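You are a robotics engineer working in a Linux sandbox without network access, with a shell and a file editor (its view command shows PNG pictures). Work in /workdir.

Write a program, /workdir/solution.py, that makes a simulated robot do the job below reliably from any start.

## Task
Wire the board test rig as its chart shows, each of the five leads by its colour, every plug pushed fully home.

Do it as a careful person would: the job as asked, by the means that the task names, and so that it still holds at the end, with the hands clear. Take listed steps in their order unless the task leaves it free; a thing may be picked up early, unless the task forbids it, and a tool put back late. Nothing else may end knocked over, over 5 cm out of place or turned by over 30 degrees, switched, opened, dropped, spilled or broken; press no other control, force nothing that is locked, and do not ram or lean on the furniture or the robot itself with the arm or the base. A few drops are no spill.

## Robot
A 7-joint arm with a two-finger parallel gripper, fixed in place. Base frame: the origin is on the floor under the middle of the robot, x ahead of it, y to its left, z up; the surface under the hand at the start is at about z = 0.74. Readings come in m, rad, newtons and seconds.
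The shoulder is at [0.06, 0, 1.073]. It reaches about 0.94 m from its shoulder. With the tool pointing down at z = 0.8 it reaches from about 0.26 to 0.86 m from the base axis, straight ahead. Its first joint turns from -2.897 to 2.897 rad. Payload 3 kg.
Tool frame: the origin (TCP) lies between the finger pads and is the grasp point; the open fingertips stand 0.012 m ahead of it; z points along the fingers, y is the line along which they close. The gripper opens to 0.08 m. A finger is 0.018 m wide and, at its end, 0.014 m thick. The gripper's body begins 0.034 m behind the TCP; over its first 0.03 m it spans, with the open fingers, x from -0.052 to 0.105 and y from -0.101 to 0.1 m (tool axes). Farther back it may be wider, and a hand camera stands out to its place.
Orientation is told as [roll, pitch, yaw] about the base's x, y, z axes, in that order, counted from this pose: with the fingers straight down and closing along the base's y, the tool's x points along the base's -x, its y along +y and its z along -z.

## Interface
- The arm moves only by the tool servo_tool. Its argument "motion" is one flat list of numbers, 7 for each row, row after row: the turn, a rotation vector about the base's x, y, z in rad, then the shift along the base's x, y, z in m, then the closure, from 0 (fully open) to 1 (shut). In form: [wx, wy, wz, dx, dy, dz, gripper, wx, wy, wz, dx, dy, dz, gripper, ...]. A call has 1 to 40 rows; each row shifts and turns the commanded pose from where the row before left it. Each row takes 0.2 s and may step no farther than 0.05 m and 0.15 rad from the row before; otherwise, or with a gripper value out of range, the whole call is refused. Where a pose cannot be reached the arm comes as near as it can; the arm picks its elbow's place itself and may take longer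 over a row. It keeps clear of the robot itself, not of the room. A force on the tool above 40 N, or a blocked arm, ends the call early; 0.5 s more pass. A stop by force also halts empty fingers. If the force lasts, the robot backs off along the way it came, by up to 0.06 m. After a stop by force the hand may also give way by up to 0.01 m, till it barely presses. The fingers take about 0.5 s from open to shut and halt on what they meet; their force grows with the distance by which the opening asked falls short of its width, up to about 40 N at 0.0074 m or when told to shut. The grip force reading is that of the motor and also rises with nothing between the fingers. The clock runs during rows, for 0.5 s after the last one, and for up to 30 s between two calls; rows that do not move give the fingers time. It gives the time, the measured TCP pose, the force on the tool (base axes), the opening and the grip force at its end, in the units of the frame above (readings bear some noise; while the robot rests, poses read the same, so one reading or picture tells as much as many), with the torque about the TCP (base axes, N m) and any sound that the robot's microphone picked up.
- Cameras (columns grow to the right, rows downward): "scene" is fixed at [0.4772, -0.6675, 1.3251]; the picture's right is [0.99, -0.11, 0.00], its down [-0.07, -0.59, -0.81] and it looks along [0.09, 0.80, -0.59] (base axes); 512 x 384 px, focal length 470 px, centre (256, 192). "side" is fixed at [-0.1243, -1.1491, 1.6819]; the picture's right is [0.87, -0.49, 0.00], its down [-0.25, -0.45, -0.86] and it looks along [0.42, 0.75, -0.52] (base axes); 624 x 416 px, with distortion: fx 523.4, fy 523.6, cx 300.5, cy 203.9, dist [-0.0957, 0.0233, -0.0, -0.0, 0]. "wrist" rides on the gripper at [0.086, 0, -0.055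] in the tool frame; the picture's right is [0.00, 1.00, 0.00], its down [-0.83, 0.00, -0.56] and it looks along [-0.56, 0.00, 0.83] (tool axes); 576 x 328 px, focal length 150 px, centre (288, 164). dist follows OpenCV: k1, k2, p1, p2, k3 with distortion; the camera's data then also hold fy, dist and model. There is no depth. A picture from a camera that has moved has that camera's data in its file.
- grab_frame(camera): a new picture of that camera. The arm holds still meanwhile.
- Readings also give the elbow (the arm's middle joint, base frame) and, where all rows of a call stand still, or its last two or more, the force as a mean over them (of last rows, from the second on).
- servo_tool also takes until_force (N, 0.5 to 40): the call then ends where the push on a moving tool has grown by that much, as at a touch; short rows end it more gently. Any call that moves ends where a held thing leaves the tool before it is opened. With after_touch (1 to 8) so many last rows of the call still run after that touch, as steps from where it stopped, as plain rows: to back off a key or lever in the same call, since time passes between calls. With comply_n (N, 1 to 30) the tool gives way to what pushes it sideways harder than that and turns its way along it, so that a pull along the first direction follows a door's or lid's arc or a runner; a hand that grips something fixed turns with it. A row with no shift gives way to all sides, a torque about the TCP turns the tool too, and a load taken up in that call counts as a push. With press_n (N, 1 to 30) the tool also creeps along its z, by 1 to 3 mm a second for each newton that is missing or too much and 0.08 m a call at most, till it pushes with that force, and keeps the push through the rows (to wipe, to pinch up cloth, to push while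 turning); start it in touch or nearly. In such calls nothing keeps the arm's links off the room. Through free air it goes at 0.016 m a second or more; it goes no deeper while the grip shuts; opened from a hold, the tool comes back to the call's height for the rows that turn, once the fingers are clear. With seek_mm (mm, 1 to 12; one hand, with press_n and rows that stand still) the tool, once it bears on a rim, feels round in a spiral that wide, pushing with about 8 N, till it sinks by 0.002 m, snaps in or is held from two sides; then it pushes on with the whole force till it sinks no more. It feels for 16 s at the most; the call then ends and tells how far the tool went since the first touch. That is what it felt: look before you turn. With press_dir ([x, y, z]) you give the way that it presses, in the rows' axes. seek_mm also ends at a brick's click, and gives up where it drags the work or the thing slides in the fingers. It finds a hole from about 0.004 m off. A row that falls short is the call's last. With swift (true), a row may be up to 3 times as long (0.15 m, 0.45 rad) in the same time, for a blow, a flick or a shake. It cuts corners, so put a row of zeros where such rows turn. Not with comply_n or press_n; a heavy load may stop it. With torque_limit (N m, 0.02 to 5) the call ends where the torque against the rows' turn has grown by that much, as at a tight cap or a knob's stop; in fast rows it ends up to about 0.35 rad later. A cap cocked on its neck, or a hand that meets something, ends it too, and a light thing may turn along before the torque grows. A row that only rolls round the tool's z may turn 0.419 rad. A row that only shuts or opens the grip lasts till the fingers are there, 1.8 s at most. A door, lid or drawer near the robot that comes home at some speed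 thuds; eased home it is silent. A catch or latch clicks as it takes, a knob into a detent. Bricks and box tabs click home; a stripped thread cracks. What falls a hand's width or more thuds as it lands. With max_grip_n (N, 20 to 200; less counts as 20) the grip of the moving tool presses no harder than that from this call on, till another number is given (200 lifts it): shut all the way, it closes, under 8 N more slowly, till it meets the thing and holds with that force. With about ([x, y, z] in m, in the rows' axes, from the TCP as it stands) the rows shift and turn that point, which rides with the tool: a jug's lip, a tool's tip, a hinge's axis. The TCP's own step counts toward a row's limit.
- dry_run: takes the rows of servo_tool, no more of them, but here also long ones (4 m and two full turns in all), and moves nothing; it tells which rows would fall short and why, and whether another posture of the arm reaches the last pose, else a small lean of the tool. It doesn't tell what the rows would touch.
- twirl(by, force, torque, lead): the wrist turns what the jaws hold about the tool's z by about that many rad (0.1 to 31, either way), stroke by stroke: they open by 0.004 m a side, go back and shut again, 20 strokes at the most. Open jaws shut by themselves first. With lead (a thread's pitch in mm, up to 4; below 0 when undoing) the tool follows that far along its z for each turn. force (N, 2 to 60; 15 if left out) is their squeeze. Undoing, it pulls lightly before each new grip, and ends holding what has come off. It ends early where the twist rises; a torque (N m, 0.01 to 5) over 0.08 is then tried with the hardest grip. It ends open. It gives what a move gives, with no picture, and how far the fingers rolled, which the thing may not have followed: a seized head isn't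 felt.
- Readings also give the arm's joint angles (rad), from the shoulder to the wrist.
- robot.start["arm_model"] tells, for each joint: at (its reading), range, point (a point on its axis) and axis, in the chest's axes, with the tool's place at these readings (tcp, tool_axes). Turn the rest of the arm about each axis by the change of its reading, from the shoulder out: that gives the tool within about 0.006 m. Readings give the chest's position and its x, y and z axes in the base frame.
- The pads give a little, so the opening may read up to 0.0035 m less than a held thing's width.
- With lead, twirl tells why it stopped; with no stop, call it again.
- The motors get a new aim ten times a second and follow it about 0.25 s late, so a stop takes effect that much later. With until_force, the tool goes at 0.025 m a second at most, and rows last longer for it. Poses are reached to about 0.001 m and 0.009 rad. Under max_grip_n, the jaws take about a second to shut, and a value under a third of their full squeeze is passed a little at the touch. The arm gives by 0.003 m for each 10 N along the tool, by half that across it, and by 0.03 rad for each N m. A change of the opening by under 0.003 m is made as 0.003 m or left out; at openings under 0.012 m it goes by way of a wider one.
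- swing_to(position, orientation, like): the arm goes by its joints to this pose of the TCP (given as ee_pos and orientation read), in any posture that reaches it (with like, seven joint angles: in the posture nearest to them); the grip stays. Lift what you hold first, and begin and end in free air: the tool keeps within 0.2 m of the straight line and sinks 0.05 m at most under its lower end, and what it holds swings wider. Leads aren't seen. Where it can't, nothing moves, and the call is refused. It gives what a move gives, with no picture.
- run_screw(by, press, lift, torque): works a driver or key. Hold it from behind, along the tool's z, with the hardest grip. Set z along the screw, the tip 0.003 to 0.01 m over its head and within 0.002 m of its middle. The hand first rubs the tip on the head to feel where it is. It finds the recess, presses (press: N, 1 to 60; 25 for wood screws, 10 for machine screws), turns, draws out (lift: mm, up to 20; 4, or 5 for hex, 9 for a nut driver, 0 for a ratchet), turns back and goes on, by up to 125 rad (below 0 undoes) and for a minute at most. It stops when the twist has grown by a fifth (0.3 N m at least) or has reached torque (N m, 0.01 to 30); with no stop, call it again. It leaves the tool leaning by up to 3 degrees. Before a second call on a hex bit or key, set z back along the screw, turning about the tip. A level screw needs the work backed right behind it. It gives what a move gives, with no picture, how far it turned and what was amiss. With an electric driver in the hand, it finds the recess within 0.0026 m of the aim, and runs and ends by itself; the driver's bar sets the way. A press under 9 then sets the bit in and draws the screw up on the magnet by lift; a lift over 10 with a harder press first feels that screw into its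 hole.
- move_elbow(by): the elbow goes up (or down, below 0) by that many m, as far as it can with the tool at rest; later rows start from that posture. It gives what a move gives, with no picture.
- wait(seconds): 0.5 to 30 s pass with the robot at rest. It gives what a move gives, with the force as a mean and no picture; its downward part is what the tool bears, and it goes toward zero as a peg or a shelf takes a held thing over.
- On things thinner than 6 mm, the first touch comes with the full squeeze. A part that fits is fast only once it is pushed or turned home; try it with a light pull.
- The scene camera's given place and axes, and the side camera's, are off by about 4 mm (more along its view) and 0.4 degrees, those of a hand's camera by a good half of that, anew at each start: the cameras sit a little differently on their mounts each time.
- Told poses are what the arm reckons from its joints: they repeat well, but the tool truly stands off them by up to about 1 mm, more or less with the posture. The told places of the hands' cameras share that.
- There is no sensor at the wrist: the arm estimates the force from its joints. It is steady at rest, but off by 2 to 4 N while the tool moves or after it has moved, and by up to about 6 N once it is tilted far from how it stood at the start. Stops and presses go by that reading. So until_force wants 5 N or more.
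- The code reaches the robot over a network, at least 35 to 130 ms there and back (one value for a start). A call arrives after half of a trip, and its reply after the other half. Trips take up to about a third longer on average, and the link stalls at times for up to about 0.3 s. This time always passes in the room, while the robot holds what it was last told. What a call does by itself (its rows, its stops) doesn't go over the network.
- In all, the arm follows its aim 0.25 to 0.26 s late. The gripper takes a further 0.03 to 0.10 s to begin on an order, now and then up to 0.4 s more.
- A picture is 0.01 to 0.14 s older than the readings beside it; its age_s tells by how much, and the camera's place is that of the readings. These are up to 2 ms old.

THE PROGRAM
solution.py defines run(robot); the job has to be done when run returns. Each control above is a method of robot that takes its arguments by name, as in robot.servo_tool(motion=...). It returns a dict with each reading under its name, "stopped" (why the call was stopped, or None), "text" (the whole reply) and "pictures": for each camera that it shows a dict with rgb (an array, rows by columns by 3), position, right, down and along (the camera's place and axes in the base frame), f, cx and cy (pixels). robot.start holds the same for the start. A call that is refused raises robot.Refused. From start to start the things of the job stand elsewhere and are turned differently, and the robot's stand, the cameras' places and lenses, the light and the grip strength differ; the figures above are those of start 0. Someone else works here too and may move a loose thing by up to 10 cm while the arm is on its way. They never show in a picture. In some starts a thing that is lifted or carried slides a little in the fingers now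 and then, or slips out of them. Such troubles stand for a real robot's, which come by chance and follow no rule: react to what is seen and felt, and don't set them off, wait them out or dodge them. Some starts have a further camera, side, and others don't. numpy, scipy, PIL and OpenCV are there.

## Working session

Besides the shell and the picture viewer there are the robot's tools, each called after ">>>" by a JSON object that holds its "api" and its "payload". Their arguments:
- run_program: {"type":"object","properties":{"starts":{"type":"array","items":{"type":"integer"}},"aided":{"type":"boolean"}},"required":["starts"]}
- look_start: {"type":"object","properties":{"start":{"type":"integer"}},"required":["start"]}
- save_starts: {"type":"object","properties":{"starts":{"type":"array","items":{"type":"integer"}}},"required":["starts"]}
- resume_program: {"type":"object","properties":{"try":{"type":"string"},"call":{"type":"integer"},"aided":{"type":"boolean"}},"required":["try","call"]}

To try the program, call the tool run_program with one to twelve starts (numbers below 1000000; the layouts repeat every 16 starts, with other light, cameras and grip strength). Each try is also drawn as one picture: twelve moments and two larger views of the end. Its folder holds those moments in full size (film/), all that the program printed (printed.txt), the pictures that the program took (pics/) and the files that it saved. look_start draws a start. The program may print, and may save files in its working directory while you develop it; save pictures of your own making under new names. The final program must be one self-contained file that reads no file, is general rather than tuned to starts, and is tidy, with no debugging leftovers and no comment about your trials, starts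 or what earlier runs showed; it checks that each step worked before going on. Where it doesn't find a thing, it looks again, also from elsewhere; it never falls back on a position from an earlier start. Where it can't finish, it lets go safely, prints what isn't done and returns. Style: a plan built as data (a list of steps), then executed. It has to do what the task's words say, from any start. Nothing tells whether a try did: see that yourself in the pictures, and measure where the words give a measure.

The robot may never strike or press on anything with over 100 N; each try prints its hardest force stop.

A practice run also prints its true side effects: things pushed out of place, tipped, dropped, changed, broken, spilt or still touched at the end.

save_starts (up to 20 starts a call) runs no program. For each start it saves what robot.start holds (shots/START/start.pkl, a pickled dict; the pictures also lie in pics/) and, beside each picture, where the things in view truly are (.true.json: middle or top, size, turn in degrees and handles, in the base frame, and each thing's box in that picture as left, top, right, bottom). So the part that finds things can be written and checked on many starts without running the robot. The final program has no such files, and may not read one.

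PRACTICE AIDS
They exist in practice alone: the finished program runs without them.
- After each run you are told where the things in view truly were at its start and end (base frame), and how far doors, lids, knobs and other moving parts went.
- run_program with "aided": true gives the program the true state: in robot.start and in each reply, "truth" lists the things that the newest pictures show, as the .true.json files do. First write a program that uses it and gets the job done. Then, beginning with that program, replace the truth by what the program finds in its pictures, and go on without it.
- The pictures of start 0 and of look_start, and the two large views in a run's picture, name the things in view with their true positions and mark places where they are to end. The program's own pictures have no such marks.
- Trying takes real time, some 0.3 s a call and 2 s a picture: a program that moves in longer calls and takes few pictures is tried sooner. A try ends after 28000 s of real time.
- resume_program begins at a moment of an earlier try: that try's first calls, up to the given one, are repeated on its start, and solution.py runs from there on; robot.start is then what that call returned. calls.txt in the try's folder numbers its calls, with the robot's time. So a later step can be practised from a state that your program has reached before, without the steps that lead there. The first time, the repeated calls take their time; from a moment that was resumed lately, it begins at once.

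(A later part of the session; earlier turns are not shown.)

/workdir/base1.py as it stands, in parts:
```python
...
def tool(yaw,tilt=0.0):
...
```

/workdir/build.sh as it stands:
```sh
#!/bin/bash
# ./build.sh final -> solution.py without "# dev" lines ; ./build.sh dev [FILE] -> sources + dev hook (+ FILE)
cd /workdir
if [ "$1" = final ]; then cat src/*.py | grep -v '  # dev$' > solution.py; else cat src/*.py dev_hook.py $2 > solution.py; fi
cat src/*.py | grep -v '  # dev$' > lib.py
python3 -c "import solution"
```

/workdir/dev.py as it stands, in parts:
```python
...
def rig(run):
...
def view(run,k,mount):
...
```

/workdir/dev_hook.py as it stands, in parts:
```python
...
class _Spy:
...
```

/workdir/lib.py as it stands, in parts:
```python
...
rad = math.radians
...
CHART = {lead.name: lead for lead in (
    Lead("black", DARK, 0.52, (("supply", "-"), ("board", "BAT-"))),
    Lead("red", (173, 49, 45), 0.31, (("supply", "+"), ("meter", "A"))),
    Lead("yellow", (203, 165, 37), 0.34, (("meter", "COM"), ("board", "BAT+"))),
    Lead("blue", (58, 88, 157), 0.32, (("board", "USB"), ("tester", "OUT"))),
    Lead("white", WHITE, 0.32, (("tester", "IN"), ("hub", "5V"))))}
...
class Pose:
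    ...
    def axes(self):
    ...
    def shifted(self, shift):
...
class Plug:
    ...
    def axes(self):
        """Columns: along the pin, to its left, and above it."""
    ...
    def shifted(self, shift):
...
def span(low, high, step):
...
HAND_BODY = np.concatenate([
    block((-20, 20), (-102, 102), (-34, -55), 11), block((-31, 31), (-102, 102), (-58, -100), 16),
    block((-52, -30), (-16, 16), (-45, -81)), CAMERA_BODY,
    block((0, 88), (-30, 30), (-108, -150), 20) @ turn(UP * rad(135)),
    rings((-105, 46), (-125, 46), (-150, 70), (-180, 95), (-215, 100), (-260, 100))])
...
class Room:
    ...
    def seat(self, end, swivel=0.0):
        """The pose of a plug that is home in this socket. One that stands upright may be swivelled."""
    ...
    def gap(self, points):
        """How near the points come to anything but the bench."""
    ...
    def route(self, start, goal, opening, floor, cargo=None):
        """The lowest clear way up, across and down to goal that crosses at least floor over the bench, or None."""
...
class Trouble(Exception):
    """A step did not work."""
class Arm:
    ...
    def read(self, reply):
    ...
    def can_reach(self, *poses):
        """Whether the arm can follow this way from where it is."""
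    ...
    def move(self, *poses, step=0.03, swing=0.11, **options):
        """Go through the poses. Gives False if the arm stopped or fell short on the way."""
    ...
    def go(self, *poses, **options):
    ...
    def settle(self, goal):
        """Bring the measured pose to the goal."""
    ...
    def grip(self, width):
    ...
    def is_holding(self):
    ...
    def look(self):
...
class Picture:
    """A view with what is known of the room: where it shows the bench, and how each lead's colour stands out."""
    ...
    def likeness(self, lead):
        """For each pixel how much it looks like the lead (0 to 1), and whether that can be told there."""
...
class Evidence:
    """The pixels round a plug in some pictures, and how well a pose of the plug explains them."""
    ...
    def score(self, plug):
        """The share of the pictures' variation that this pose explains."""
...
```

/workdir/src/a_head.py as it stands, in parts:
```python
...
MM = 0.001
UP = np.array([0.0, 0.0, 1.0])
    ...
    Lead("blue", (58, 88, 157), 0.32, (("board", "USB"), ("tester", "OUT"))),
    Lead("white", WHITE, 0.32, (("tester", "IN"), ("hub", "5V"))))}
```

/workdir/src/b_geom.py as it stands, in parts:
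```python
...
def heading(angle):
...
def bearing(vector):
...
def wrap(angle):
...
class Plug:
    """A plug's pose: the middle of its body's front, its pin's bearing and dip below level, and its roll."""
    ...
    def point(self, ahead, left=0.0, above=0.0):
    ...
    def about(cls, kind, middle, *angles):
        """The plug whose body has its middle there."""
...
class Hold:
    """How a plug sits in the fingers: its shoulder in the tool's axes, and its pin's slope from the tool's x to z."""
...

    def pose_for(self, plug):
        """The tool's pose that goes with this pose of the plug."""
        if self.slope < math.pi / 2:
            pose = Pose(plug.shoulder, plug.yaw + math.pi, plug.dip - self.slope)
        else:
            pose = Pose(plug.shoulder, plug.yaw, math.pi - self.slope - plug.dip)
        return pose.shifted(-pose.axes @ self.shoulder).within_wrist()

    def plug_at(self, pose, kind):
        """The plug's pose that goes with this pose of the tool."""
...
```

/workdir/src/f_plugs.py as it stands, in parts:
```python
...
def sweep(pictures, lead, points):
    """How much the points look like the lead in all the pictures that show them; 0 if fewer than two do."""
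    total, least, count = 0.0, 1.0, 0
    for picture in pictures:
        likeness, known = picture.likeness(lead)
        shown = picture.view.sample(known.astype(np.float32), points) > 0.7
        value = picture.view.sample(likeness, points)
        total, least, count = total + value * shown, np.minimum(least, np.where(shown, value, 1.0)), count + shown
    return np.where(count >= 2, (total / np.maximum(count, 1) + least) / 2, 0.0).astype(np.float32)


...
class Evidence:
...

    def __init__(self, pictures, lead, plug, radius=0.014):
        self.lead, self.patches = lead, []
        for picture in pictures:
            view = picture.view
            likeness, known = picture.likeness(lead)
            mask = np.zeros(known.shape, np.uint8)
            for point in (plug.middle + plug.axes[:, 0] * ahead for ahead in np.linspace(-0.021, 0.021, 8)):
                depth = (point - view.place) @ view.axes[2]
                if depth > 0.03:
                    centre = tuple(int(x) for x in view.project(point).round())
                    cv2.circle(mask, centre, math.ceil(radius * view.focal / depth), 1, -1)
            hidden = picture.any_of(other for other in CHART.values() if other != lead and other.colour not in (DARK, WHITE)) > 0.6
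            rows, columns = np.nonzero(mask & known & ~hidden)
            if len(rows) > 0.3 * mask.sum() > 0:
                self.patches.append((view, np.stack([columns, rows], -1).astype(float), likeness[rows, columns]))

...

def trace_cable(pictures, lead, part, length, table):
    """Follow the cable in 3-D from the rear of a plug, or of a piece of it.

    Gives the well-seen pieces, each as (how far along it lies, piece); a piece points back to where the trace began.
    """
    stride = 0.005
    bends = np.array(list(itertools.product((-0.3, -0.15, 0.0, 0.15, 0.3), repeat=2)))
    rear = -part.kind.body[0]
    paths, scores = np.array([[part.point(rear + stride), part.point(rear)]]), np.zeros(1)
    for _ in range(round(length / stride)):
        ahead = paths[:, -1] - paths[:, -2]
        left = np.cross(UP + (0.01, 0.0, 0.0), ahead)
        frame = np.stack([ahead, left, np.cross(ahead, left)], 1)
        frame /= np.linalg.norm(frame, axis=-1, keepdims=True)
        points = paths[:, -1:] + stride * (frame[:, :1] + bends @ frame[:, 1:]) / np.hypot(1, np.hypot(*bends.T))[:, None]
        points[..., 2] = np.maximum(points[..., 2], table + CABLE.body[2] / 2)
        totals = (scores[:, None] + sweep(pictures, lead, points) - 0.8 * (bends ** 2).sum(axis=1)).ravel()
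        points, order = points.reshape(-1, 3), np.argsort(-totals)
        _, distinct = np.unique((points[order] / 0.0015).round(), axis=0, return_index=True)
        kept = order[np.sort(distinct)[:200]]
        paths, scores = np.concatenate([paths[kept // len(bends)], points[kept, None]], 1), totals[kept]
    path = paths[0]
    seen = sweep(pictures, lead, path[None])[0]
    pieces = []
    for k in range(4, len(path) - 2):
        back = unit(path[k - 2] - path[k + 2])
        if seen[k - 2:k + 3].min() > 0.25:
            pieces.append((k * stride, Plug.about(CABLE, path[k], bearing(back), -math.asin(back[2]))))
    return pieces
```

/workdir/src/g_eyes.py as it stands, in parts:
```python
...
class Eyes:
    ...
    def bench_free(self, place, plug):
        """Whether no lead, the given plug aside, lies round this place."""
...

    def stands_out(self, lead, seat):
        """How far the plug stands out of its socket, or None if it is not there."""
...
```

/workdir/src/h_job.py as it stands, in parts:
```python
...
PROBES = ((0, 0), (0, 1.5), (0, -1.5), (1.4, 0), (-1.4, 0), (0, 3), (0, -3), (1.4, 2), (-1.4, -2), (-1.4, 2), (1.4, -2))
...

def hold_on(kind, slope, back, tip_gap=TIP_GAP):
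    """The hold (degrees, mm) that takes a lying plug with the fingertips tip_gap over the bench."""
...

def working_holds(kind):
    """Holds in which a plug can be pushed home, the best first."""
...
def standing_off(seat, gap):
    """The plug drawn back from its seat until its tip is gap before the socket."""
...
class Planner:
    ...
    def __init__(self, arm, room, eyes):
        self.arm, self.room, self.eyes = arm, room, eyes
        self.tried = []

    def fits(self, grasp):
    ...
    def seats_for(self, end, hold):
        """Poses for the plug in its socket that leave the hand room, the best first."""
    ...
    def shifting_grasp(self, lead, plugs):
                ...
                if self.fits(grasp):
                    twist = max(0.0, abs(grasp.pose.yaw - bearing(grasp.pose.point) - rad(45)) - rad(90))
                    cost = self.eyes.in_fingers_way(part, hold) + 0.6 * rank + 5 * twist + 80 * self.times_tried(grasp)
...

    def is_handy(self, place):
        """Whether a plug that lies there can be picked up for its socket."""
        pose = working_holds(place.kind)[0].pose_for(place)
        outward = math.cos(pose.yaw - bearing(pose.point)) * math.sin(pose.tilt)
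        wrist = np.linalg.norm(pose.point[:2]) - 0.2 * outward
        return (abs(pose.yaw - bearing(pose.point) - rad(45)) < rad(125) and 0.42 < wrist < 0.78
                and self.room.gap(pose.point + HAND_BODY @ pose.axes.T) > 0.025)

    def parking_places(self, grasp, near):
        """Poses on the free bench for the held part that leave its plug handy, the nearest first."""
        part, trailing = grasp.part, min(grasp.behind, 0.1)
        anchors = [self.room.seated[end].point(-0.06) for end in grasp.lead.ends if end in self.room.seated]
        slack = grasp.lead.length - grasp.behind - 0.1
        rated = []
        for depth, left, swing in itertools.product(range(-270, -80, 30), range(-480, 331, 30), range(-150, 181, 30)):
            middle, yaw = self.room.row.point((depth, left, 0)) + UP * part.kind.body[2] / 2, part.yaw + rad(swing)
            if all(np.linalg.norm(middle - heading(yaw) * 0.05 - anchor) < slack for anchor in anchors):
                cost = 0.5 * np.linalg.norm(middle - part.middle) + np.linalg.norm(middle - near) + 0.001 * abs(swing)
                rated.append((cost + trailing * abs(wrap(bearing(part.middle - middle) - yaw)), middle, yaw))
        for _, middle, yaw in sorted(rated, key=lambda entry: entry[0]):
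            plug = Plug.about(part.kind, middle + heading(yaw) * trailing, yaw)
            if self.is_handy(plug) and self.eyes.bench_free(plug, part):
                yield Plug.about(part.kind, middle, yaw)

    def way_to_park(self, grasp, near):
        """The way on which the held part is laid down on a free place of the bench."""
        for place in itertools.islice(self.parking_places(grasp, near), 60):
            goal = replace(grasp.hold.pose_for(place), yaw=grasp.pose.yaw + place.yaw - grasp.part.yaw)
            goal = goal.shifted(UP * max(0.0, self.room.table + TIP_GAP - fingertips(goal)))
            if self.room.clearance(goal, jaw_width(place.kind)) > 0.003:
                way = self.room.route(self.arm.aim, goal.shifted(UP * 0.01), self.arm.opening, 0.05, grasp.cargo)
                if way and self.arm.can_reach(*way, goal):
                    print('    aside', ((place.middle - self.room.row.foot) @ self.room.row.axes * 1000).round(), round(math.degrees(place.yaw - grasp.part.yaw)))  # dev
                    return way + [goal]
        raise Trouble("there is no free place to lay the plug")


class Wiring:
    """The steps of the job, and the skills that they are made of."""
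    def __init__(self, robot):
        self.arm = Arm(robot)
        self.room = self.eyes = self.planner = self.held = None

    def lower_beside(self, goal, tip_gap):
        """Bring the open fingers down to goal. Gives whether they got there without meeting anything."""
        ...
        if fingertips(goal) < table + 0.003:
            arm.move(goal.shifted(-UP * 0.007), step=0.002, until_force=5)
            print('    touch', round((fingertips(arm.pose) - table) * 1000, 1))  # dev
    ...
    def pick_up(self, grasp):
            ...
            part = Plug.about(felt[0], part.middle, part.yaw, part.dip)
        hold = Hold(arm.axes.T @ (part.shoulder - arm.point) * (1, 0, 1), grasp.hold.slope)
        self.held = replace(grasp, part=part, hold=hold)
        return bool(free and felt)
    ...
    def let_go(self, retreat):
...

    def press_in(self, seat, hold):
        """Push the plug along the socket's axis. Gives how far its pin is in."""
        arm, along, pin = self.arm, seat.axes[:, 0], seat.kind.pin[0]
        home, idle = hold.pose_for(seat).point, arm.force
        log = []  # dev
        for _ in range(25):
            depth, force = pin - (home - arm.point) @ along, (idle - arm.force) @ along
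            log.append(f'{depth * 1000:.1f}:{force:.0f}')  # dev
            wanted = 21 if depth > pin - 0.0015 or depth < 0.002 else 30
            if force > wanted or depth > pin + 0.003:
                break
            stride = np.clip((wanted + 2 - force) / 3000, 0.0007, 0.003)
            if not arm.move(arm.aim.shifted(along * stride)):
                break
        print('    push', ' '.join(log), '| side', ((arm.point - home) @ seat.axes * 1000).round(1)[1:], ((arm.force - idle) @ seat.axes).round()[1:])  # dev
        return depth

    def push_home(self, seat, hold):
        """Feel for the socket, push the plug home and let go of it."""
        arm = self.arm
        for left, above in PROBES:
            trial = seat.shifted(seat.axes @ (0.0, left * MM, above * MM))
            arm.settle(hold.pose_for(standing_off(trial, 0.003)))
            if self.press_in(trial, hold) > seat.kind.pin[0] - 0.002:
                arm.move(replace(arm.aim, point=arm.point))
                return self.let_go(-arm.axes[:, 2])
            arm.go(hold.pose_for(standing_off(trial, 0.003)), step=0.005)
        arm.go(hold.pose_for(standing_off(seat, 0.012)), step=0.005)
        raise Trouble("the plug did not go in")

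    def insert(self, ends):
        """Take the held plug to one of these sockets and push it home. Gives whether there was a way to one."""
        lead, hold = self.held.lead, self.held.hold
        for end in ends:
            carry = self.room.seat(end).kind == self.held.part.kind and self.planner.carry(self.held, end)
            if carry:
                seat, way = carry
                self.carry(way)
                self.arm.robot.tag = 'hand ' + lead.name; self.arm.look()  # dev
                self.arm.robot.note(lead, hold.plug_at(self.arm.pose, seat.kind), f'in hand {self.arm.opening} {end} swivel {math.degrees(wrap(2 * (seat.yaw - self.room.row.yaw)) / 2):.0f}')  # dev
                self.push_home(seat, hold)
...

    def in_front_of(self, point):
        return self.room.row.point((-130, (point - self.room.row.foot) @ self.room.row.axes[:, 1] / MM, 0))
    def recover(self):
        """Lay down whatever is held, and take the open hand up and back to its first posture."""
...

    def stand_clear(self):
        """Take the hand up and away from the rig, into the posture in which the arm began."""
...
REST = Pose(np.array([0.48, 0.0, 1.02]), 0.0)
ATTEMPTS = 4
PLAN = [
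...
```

View /workdir/v/m.png

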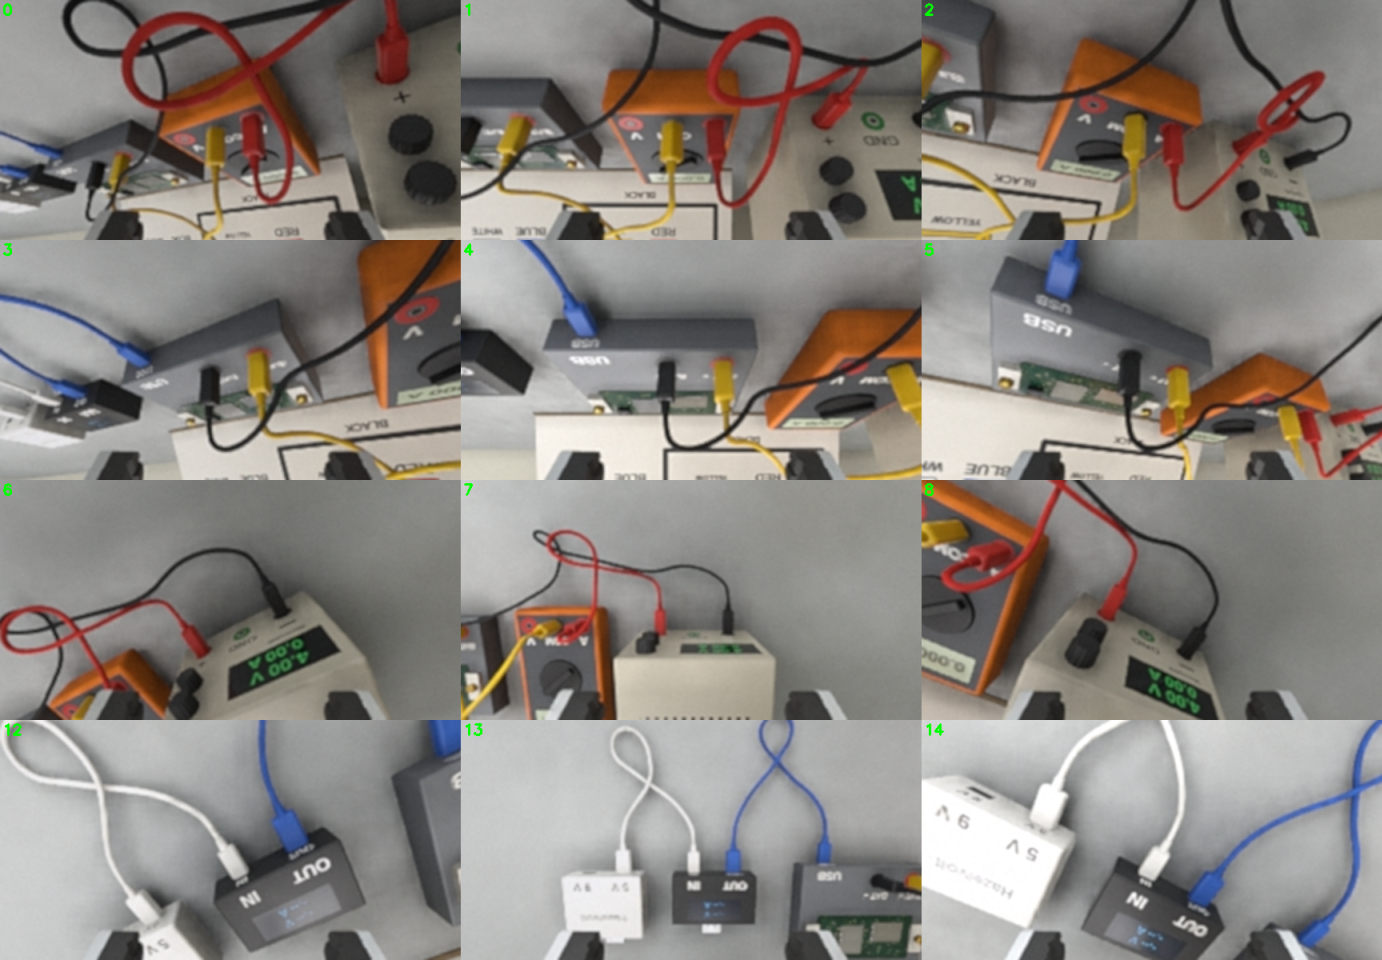

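```bash
cd /workdir; cat > t_ck2.py <<'E'
from dev import *
run='016_start0'; room,mount=rig(run)
sets={'A':(0,1,2),'COM':(0,1,2),'BAT+':(3,4,5),'BAT-':(3,4,5),'-':(6,7,8),'+':(6,7,8),'USB':(9,10,11),'OUT':(12,13,14),'IN':(12,13,14),'5V':(15,16,17)}
for lead in CHART.values():
    for end in lead.ends:
        res=[]
        for mode in range(3):
            ps=[Picture(view(run,k,mount),room) for k in sets[end[1]]]
            for p in ps:
                l,kn=p.likeness(lead)
                if mode>=1 and (lead.name!='white' or end[0]=='tester'): p.likenesses[lead.name]=(l,p.view.room>0)
            s=room.seat(end,rad(45) if end[1]=='COM' else 0); ax=s.axes[:,0]
            ev=Evidence(ps,lead,s.shifted(-ax*(0.003 if mode<2 else 0.018)),0.011)
            outs=span(-0.006,0.012,0.0005); sc=np.array([ev.score(s.shifted(-ax*o)) for o in outs])
            res.append(f"n{len(ev.patches)} out {outs[sc.argmax()]*1000:4.1f} s {sc.max():.2f} ({sc[3]:.2f} {sc[12]:.2f} {sc[21]:.2f})")
        print(f'{lead.name:6} {end[1]:4}',' | '.join(res))
E
python3 t_ck2.py
```

```text
black  -    n3 out -0.5 s 0.86 (0.77 0.86 0.77) | n3 out  0.0 s 0.88 (0.71 0.88 0.69) | n3 out -0.5 s 0.79 (0.75 0.79 0.65)
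black  BAT- n0 out -6.0 s -1.00 (-1.00 -1.00 -1.00) | n3 out -1.0 s 0.71 (0.64 0.70 0.54) | n3 out -1.5 s 0.67 (0.65 0.66 0.55)
red    +    n3 out -1.0 s 0.93 (0.81 0.93 0.73) | n3 out -1.0 s 0.93 (0.81 0.93 0.73) | n3 out -0.5 s 0.83 (0.79 0.83 0.72)
red    A    n3 out -2.0 s 0.84 (0.80 0.81 0.59) | n3 out -1.5 s 0.85 (0.80 0.83 0.63) | n3 out  0.0 s 0.81 (0.77 0.81 0.69)
yellow COM  n3 out  1.0 s 0.93 (0.70 0.92 0.85) | n3 out  1.0 s 0.91 (0.69 0.89 0.80) | n3 out  0.5 s 0.78 (0.73 0.78 0.70)
yellow BAT+ n3 out  1.5 s 0.92 (0.66 0.89 0.83) | n3 out  1.0 s 0.90 (0.70 0.88 0.79) | n3 out -0.5 s 0.83 (0.80 0.83 0.73)
blue   USB  n3 out  0.0 s 0.90 (0.73 0.90 0.76) | n3 out  0.0 s 0.90 (0.73 0.90 0.76) | n3 out  0.0 s 0.77 (0.67 0.77 0.65)
blue   OUT  n3 out  0.5 s 0.92 (0.68 0.92 0.78) | n3 out  0.5 s 0.92 (0.68 0.92 0.78) | n3 out  0.5 s 0.79 (0.66 0.79 0.68)
white  IN   n3 out  1.0 s 0.84 (0.71 0.83 0.79) | n3 out  1.5 s 0.80 (0.61 0.78 0.74) | n3 out  1.0 s 0.77 (0.62 0.76 0.72)
white  5V   n3 out  2.0 s 0.89 (0.69 0.87 0.83) | n3 out  2.0 s 0.89 (0.69 0.87 0.83) | n3 out  2.0 s 0.75 (0.61 0.74 0.71)
```

```bash
cd /workdir; python3 - <<'E'
def sub(f,a,b):
    s=open(f).read(); assert s.count(a)==1,(f,a,s.count(a)); open(f,'w').write(s.replace(a,b))
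def between(f,a,b,new):
    s=open(f).read(); i=s.index(a); j=s.index(b,i) if b else len(s); open(f,'w').write(s[:i]+new+s[j:])
F,G,H='src/f_plugs.py','src/g_eyes.py','src/h_job.py'
sub(F,"def __init__(self, pictures, lead, plug, radius=0.014):","def __init__(self, pictures, lead, plug, radius=0.014, anywhere=False):")
sub(F,"""            likeness, known = picture.likeness(lead)
            mask = np.zeros""","""            likeness, known = picture.likeness(lead)
            known = view.room > 0 if anywhere else known
            mask = np.zeros""")
between(G,"    def stands_out(",None,'''    def doubtful(self, ends):
        """Those of these neighbouring sockets in which the plug is not seen to be home."""
        self.arm.robot.tag = 'check ' + ends[0][0]  # dev
        upright = self.room.seated[ends[0]].dip > 0
        target = np.mean([self.room.seated[end].middle for end in ends], axis=0)
        doubtful, pictures = ends, []
        for sides in ((-30, 30), (0,)):
            if doubtful:
                pictures += self.pictures([(target, side, 62 if upright else 25) for side in sides], 0.17, 0.15)
                doubtful = [end for end in doubtful if not looks_home(pictures, LEAD_IN[end], self.room.seated[end])]
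        return doubtful
''')
sub(F,"\n\ndef trace_cable(",'''

def looks_home(pictures, lead, seat):
    """Whether the pictures show the plug's rear end where it is when the plug is home."""
    out = -seat.axes[:, 0]
    evidence = Evidence(pictures, lead, seat.shifted(out * 0.018), 0.011, anywhere=seat.dip > 0)
    score, stands_out = max((evidence.score(seat.shifted(out * by)), by) for by in span(-0.003, 0.012, 0.0005))
    print(f'    look {lead.name} n{len(evidence.patches)} {score:.2f} out {stands_out * 1000:.1f}')  # dev
    return score > 0.4 and stands_out < 0.0033


def trace_cable(''')
sub('src/a_head.py','''("hub", "5V"))))}
''','''("hub", "5V"))))}
LEAD_IN = {end: lead for lead in CHART.values() for end in lead.ends}
''')
between(H,"    def is_handy(","    def way_to_park(",'''    def is_handy(self, place):
        """Whether a plug that is laid there can be picked up for its socket, even if its cable turns it a little."""
        for by in np.radians((0, -35, 35)):
            pose = working_holds(place.kind)[0].pose_for(Plug.about(place.kind, place.middle, place.yaw + by))
            outward = math.cos(pose.yaw - bearing(pose.point)) * math.sin(pose.tilt)
            wrist = np.linalg.norm(pose.point[:2]) - 0.2 * outward
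            if not (wrist_twist(pose) < rad(150) and 0.42 < wrist < 0.78
                    and self.room.gap(pose.point + HAND_BODY @ pose.axes.T) > 0.02):
                return False
        return True

    def parking_places(self, grasp, near):
        """Poses on the free bench for the held part that leave its plug handy, the best first.

        A cable turns its plug to point away from the lead's other end, and a plug trails behind a dragged cable.
        """
        part, trailing = grasp.part, min(grasp.behind, 0.1)
        anchors = [self.room.seated[end].point(-0.06) for end in grasp.lead.ends if end in self.room.seated]
        used = [place for lead, place in self.parked if lead == grasp.lead]
        rated = []
        for depth, left in itertools.product(range(-300, -80, 30), range(-480, 331, 30)):
            middle = self.room.row.point((depth, left, 0)) + UP * part.kind.body[2] / 2
            remote = 0.5 * np.linalg.norm(middle - part.middle) + np.linalg.norm(middle - near)
            remote += 0.1 * sum(np.linalg.norm(middle - place) < 0.05 for place in used)
            for swing in np.radians(range(-150, 181, 30)):
                yaw = part.yaw + swing
                if all(np.linalg.norm(middle - heading(yaw) * 0.05 - anchor) < grasp.lead.length - grasp.behind - 0.1
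                       for anchor in anchors):
                    strain = 0.04 * sum(abs(wrap(bearing(middle - anchor) - yaw)) for anchor in anchors)
                    strain += 0.06 * abs(swing) + trailing * abs(wrap(bearing(part.middle - middle) - yaw))
                    rated.append((remote + strain, middle, yaw))
        for _, middle, yaw in sorted(rated, key=lambda entry: entry[0]):
            plug = Plug.about(part.kind, middle + heading(yaw) * trailing, yaw)
            if self.is_handy(plug) and self.eyes.bench_free(plug, part):
                yield Plug.about(part.kind, middle, yaw)

''')
sub(H,"        self.tried = []\n","        self.tried, self.parked = [], []\n")
sub(H,"                    return way + [goal]\n","                    self.parked.append((grasp.lead, place.middle))\n                    return way + [goal]\n")
sub(H,"twist = max(0.0, abs(grasp.pose.yaw - bearing(grasp.pose.point) - rad(45)) - rad(90))","twist = max(0.0, wrist_twist(grasp.pose) - rad(90))")
sub(H,"def hold_on(",'''def wrist_twist(pose):
    """How far the wrist is turned from the middle of its range."""
    return abs(pose.yaw - bearing(pose.point) - rad(45))


def hold_on(''')
sub(H,"arm.move(goal.shifted(-UP * 0.007), step=0.002, until_force=5)","arm.move(goal.shifted(-UP * 0.006), step=0.0012, until_force=5)")
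between(H,"    def press_in(","    def in_front_of(",'''    def press_in(self, seat, hold):
        """Push the plug along the socket's axis, and ease off again. Gives how far its pin went in."""
        arm, along, pin = self.arm, seat.axes[:, 0], seat.kind.pin[0]
        home, idle = hold.pose_for(seat).point, arm.force
        log = []  # dev
        for _ in range(25):
            depth, force = pin - (home - arm.point) @ along, (idle - arm.force) @ along
            log.append(f'{depth * 1000:.1f}:{force:.0f}')  # dev
            wanted = 21 if depth > pin - 0.0015 or depth < 0.002 else 30
            if force > wanted or depth > pin + 0.003:
                break
            stride = np.clip((wanted + 2 - force) / 3000, 0.0007, 0.003)
            if not arm.move(arm.aim.shifted(along * stride)):
                break
        print('    push', ' '.join(log), '| side', ((arm.point - home) @ seat.axes * 1000).round(1)[1:], ((arm.force - idle) @ seat.axes).round()[1:])  # dev
        arm.move(replace(arm.aim, point=arm.point))
        return depth

    def push_home(self, seat, hold):
        """Feel for the socket and push the plug into it."""
        for left, above in PROBES:
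            trial = seat.shifted(seat.axes @ (0.0, left * MM, above * MM))
            self.arm.settle(hold.pose_for(standing_off(trial, 0.003)))
            if self.press_in(trial, hold) > seat.kind.pin[0] - 0.002:
                return
            self.arm.go(hold.pose_for(standing_off(trial, 0.003)), step=0.005)
        self.arm.go(hold.pose_for(standing_off(seat, 0.012)), step=0.005)
        raise Trouble("the plug did not go in")

    def make_fast(self, end, seat, hold):
        """With the fingers round a plug in its socket, take hold anew and push, until the plug goes no farther."""
        arm, along = self.arm, seat.axes[:, 0]
        self.held = None
        self.room.seated.pop(end, None)
        for _ in range(3):
            arm.grip(seat.kind.body[1] + 0.005)
            arm.go(arm.aim.shifted(along * ((hold.pose_for(seat).point - arm.point) @ along - 0.003)), step=0.005)
            arm.grip(0.0)
            if not arm.is_holding():
                raise Trouble("the plug is not in its socket")
            if self.press_in(seat, hold.as_gripped(arm, seat)) < seat.kind.pin[0] + 0.0015:
                break
        self.room.seated[end] = seat
        self.let_go(-arm.axes[:, 2])

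    def insert(self, ends):
        """Take the held plug to one of these sockets and push it home. Gives whether there was a way to one."""
        lead, hold = self.held.lead, self.held.hold
        for end in ends:
            carry = self.room.seat(end).kind == self.held.part.kind and self.planner.carry(self.held, end)
            if carry:
                seat, way = carry
                self.carry(way)
                self.arm.robot.tag = 'hand ' + lead.name; self.arm.look()  # dev
                self.arm.robot.note(lead, hold.plug_at(self.arm.pose, seat.kind), f'in hand {self.arm.opening} {end[1]} sw {math.degrees(wrap(2 * (seat.yaw - self.room.row.yaw)) / 2):.0f}')  # dev
                self.push_home(seat, hold)
                self.make_fast(end, seat, hold)
                return True
        return False

    def push_again(self, end):
        """Go back to a plug that should be in this socket, and make sure of it by feel."""
        arm, room = self.arm, self.room
        before = room.seated.pop(end)
        hold = working_holds(before.kind)[0]
        seats = self.planner.seats_for(end, hold)
        room.seated[end] = before
        arm.width = before.kind.body[1] + 0.006
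        for seat in sorted(seats, key=lambda seat: abs(wrap(seat.yaw - before.yaw))):
            goal = hold.pose_for(seat.shifted(-seat.axes[:, 0] * 0.003))
            way = room.route(arm.aim, goal.shifted(-goal.axes[:, 2] * 0.04), arm.width, 0.15)
            if way and arm.can_reach(*way, goal):
                arm.go(*way)
                arm.go(goal, step=0.003, until_force=8)
                return self.make_fast(end, seat, hold)
        raise Trouble("there is no way to the plug")

''')
sub(H,"        hold = Hold(arm.axes.T @ (part.shoulder - arm.point) * (1, 0, 1), grasp.hold.slope)\n        self.held = replace(grasp, part=part, hold=hold)","        self.held = replace(grasp, part=part, hold=grasp.hold.as_gripped(arm, part))")
sub('src/b_geom.py',"    def pose_for(self, plug):",'''    def as_gripped(self, tool, plug):
        """This hold as it turns out when the tool, where it is, closes on the plug."""
        return replace(self, shoulder=tool.axes.T @ (plug.shoulder - tool.point) * (1, 0, 1))

    def pose_for(self, plug):''')
sub(H,"    def stand_clear(self):",'''    def inspect(self):
        """Look at every plug in its socket, and push again those that are not seen to be home."""
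        self.verified.clear()
        faces = {}
        for end, seat in sorted(self.room.seated.items(), key=lambda item: item[1].middle @ self.room.row.axes[:, 1]):
            faces.setdefault((end[0], seat.dip), []).append(end)
        for ends in faces.values():
            for end in self.eyes.doubtful(ends):
                self.push_again(end)
            self.verified.update(ends)

    def stand_clear(self):''')
sub(H,"        self.room = self.eyes = self.planner = self.held = None\n","        self.room = self.eyes = self.planner = self.held = None\n        self.verified = set()\n")
between(H,"ATTEMPTS = 4",None,'''ATTEMPTS, ROUNDS = 4, 3
PLAN = [
    ("survey",),
    ("connect", "black", 0),
    ("set_aside", "black", (-150, 290, 0)),
    ("connect", "blue", 0, 1),
    ("connect", "white", 0, 1),
    ("connect", "red", 0),
    ("connect", "red", 1),
    ("connect", "yellow", 1),
    ("connect", "yellow", 0),
    ("connect", "black", 0, 1),
    ("inspect",),
    ("stand_clear",),
]


def carry_out(job, step):
    """Do one step of the plan, starting it anew after a trouble."""
    name, *arguments = step
    for _ in range(ATTEMPTS):
        print(name, *arguments, job.arm.robot.last['clock'])  # dev
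        try:
            return getattr(job, name)(*arguments)
        except (Trouble, job.arm.robot.Refused) as trouble:
            print(f"Trouble in step {step}: {trouble}")
            job.recover()


def run(robot):
    robot = _Spy(robot)  # dev
    job = Wiring(robot)
    robot.w = job  # dev
    for _ in range(ROUNDS):
        for step in PLAN:
            carry_out(job, step)
            if not job.room:
                break
        missing = [f"{lead.name} lead in {' '.join(end)}" for end, lead in LEAD_IN.items() if end not in job.verified]
        if not missing:
            break
        break  # dev
    print("Not done: " + "; ".join(missing) if missing else "All ten plugs are home.")
    print('END', robot.last['clock'], '\\n.' + ' ' * 2500 + '.')  # dev
''')
sub(H,"ATTEMPTS, ROUNDS = 4, 3\n","ATTEMPTS, ROUNDS = 4, 3\nATTEMPTS = 2  # dev\n")
E
./build.sh dev
```

```text
(no output)
```

>>> {"api": "run_program", "payload": {"starts": [9,2,4,5], "aided": true}}

```text
start 9: the program ran to its end; ended at 2396 s after 2080 calls; force stops 0; side effects: none; picture: runs/017_start9/film.png
truly, at the start (base frame, m): red test lead middle [0.56, 0.336, 0.744]; red banana plug middle [0.523, 0.244, 0.746], turned 162.0 degrees; red banana plug middle [0.491, 0.281, 0.746], turned 117.0 degrees; yellow test lead middle [0.482, -0.093, 0.743]; yellow banana plug middle [0.482, 0.012, 0.746], turned -11.0 degrees; yellow banana plug middle [0.523, 0.003, 0.746], turned -11.0 degrees; black test lead middle [0.605, 0.244, 0.743]; black banana plug middle [0.581, 0.096, 0.746], turned 174.0 degrees; black banana plug middle [0.623, 0.092, 0.746], turned 179.0 degrees; white usb lead middle [0.51, -0.247, 0.742]; white wide usb plug middle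 [0.509, -0.15, 0.744], turned -12.0 degrees; white small usb plug middle [0.55, -0.159, 0.744], turned -12.0 degrees; blue usb lead middle [0.655, -0.328, 0.742]; blue wide usb plug middle [0.608, -0.239, 0.744], turned 19.0 degrees; blue small usb plug middle [0.648, -0.226, 0.744], turned 19.0 degrees
truly, at the end (base frame, m): red test lead middle [0.548, 0.177, 0.745]; red banana plug middle [0.538, 0.083, 0.746], turned -176.0 degrees; red banana plug middle [0.519, 0.085, 0.747], turned 158.0 degrees; yellow test lead middle [0.697, 0.074, 0.873]; yellow banana plug middle [0.683, 0.14, 0.787], turned 179.0 degrees; yellow banana plug middle [0.691, 0.028, 0.779], turned 89.0 degrees; black test lead middle [0.552, 0.171, 0.752]; black banana plug middle [0.684, 0.328, 0.766], turned -89.0 degrees; black banana plug middle [0.486, -0.01, 0.748], turned -9.0 degrees; white usb lead middle [0.597, -0.269, 0.747]; white wide usb plug middle [0.673, -0.285, 0.754], turned -90.0 degrees; white small usb plug middle [0.672, -0.207, 0.753], turned -90.0 degrees; blue usb lead middle [0.587, -0.129, 0.747]; blue wide usb plug middle [0.673, -0.163, 0.753], turned -90.0 degrees; blue small usb plug middle [0.662, -0.062, 0.753], turned -90.0 degrees
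                                                                                                                                                                                                                                                                                                                                                                                                                                                                                                                                                                                                                                                                                                                                                                                                                                                                                                                                                                                                                                                                                                                                                                                                                                                                                                                                                                                                                                                                                                                                                                                                                                                                                                                                                                                                                                                                                                                                                                                                                                                                                                                                                                                                                                                                                                                                                                                                                                                                                                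                                                                                                  .

start 2: the program ran to its end; ended at 1594 s after 1283 calls; force stops 0; side effects: none; picture: runs/017_start2/film.png
truly, at the start (base frame, m): red test lead middle [0.308, 0.487, 0.743]; red banana plug middle [0.339, 0.392, 0.746], turned -150.0 degrees; red banana plug middle [0.375, 0.413, 0.746], turned -150.0 degrees; yellow test lead middle [0.505, 0.451, 0.743]; yellow banana plug middle [0.428, 0.523, 0.746], turned 35.0 degrees; yellow banana plug middle [0.463, 0.548, 0.746], turned 35.0 degrees; black test lead middle [0.453, 0.531, 0.744]; black banana plug middle [0.509, 0.387, 0.746], turned -136.0 degrees; black banana plug middle [0.54, 0.416, 0.746], turned -137.0 degrees; white usb lead middle [0.737, 0.201, 0.742]; white wide usb plug middle [0.64, 0.207, 0.744], turned 74.0 degrees; white small usb plug middle [0.652, 0.248, 0.744], turned 74.0 degrees; blue usb lead middle [0.713, 0.344, 0.742]; blue wide usb plug middle [0.617, 0.357, 0.744], turned 80.0 degrees; blue small usb plug middle [0.624, 0.398, 0.744], turned 80.0 degrees
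truly, at the end (base frame, m): red test lead middle [0.462, 0.581, 0.776]; red banana plug middle [0.505, 0.602, 0.787], turned 137.0 degrees; red banana plug middle [0.447, 0.662, 0.766], turned -45.0 degrees; yellow test lead middle [0.578, 0.548, 0.794]; yellow banana plug middle [0.61, 0.508, 0.779], turned 134.0 degrees; yellow banana plug middle [0.525, 0.582, 0.787], turned 0.0 degrees; black test lead middle [0.473, 0.587, 0.774]; black banana plug middle [0.637, 0.482, 0.779], turned 136.0 degrees; black banana plug middle [0.393, 0.715, 0.766], turned -44.0 degrees; white usb lead middle [0.741, 0.234, 0.747]; white wide usb plug middle [0.818, 0.274, 0.754], turned -46.0 degrees; white small usb plug middle [0.763, 0.329, 0.753], turned -45.0 degrees; blue usb lead middle [0.644, 0.323, 0.746]; blue wide usb plug middle [0.732, 0.36, 0.753], turned -45.0 degrees; blue small usb plug middle [0.654, 0.424, 0.753], turned -45.0 degrees
                                                                                                                                                                                                                                                                                                                                                                                                                                                                                                                                                                                                                                                                                                                                                                                                                                                                                                                                                                                                                                                                                                                                                                                                                                                                                                                                                                                                                                                                                              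                                                                                                                                                                                                                                                                                                                                                                                                                                                                                                                                                                                                                                                                                                                                                                                                                                                                                                                                                                                                                                                                                                    .

start 4: the program ran to its end; ended at 1129 s after 944 calls; force stops 0; side effects: none; picture: runs/017_start4/film.png
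truly, at the start (base frame, m): red test lead middle [0.222, 0.414, 0.743]; red banana plug middle [0.311, 0.369, 0.746], turned -104.0 degrees; red banana plug middle [0.322, 0.41, 0.746], turned -104.0 degrees; yellow test lead middle [0.504, 0.329, 0.743]; yellow banana plug middle [0.442, 0.376, 0.746], turned 29.0 degrees; yellow banana plug middle [0.479, 0.397, 0.746], turned 29.0 degrees; black test lead middle [0.289, 0.549, 0.742]; black banana plug middle [0.39, 0.435, 0.746], turned -130.0 degrees; black banana plug middle [0.417, 0.467, 0.746], turned -130.0 degrees; white usb lead middle [0.691, 0.204, 0.742]; white wide usb plug middle [0.596, 0.221, 0.744], turned 67.0 degrees; white small usb plug middle [0.612, 0.26, 0.744], turned 67.0 degrees; blue usb lead middle [0.611, 0.227, 0.744]; blue wide usb plug middle [0.542, 0.299, 0.744], turned 31.0 degrees; blue small usb plug middle [0.579, 0.32, 0.744], turned 31.0 degrees
truly, at the end (base frame, m): red test lead middle [0.38, 0.585, 0.776]; red banana plug middle [0.434, 0.603, 0.787], turned 135.0 degrees; red banana plug middle [0.376, 0.662, 0.766], turned -45.0 degrees; yellow test lead middle [0.48, 0.571, 0.828]; yellow banana plug middle [0.455, 0.582, 0.787], turned -180.0 degrees; yellow banana plug middle [0.539, 0.508, 0.779], turned 134.0 degrees; black test lead middle [0.421, 0.565, 0.775]; black banana plug middle [0.322, 0.716, 0.766], turned -45.0 degrees; black banana plug middle [0.567, 0.482, 0.779], turned 135.0 degrees; white usb lead middle [0.659, 0.239, 0.747]; white wide usb plug middle [0.748, 0.274, 0.754], turned -45.0 degrees; white small usb plug middle [0.693, 0.329, 0.753], turned -45.0 degrees; blue usb lead middle [0.583, 0.325, 0.747]; blue wide usb plug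 middle [0.662, 0.36, 0.753], turned -45.0 degrees; blue small usb plug middle [0.583, 0.425, 0.753], turned -45.0 degrees
                                                                                                                                                                                                                                                                                                                                                                                                                                                                                                                                                                                                                                                                                                                                                                                                                                                                                                                                                                                                                                                                                                                                                                                                                                                                                                                                                                                                                                                                                                                                                                                                                                                                                                                                                                                                                                                                                                                                                                                                                                                                                                                                                                                                                                                                                                                                                                     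                                                                                                                                                                                                                             .

start 5: the program ran to its end; ended at 1095 s after 940 calls; force stops 0; side effects: none; picture: runs/017_start5/film.png
truly, at the start (base frame, m): red test lead middle [0.297, 0.467, 0.743]; red banana plug middle [0.347, 0.381, 0.746], turned -138.0 degrees; red banana plug middle [0.378, 0.409, 0.746], turned -138.0 degrees; yellow test lead middle [0.479, 0.269, 0.743]; yellow banana plug middle [0.387, 0.32, 0.746], turned 50.0 degrees; yellow banana plug middle [0.414, 0.352, 0.746], turned 50.0 degrees; black test lead middle [0.358, 0.536, 0.742]; black banana plug middle [0.497, 0.475, 0.746], turned -106.0 degrees; black banana plug middle [0.509, 0.516, 0.746], turned -106.0 degrees; white usb lead middle [0.67, 0.134, 0.742]; white wide usb plug middle [0.604, 0.205, 0.744], turned 30.0 degrees; white small usb plug middle [0.64, 0.226, 0.744], turned 30.0 degrees; blue usb lead middle [0.649, 0.374, 0.742]; blue wide usb plug middle [0.565, 0.431, 0.744], turned 44.0 degrees; blue small usb plug middle [0.596, 0.46, 0.744], turned 44.0 degrees
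truly, at the end (base frame, m): red test lead middle [0.415, 0.62, 0.776]; red banana plug middle [0.469, 0.638, 0.787], turned 136.0 degrees; red banana plug middle [0.411, 0.697, 0.766], turned -45.0 degrees; yellow test lead middle [0.542, 0.571, 0.792]; yellow banana plug middle [0.49, 0.617, 0.787], turned -90.0 degrees; yellow banana plug middle [0.575, 0.544, 0.779], turned 135.0 degrees; black test lead middle [0.455, 0.598, 0.775]; black banana plug middle [0.358, 0.751, 0.766], turned -45.0 degrees; black banana plug middle [0.602, 0.517, 0.779], turned 136.0 degrees; white usb lead middle [0.713, 0.267, 0.747]; white wide usb plug middle [0.783, 0.309, 0.754], turned -45.0 degrees; white small usb plug middle [0.728, 0.364, 0.753], turned -45.0 degrees; blue usb lead middle [0.6, 0.361, 0.747]; blue wide usb plug middle [0.697, 0.395, 0.753], turned -45.0 degrees; blue small usb plug middle [0.618, 0.46, 0.753], turned -45.0 degrees
                                                                                                                                                                                                                                                                                                                                                                                                                                                                                                                                                                                                                                                                                                                                                                                                                                                                                                                                                                                                                                                                                                                                                                                                                                                                                                                                                                                                                                                                                               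                                                                                                                                                                                                                                                                                                                                                                                                                                                                                                                                                                                                                                                                                                                                                                                                                                                                                                                                                                                                                                                                                                   .
```

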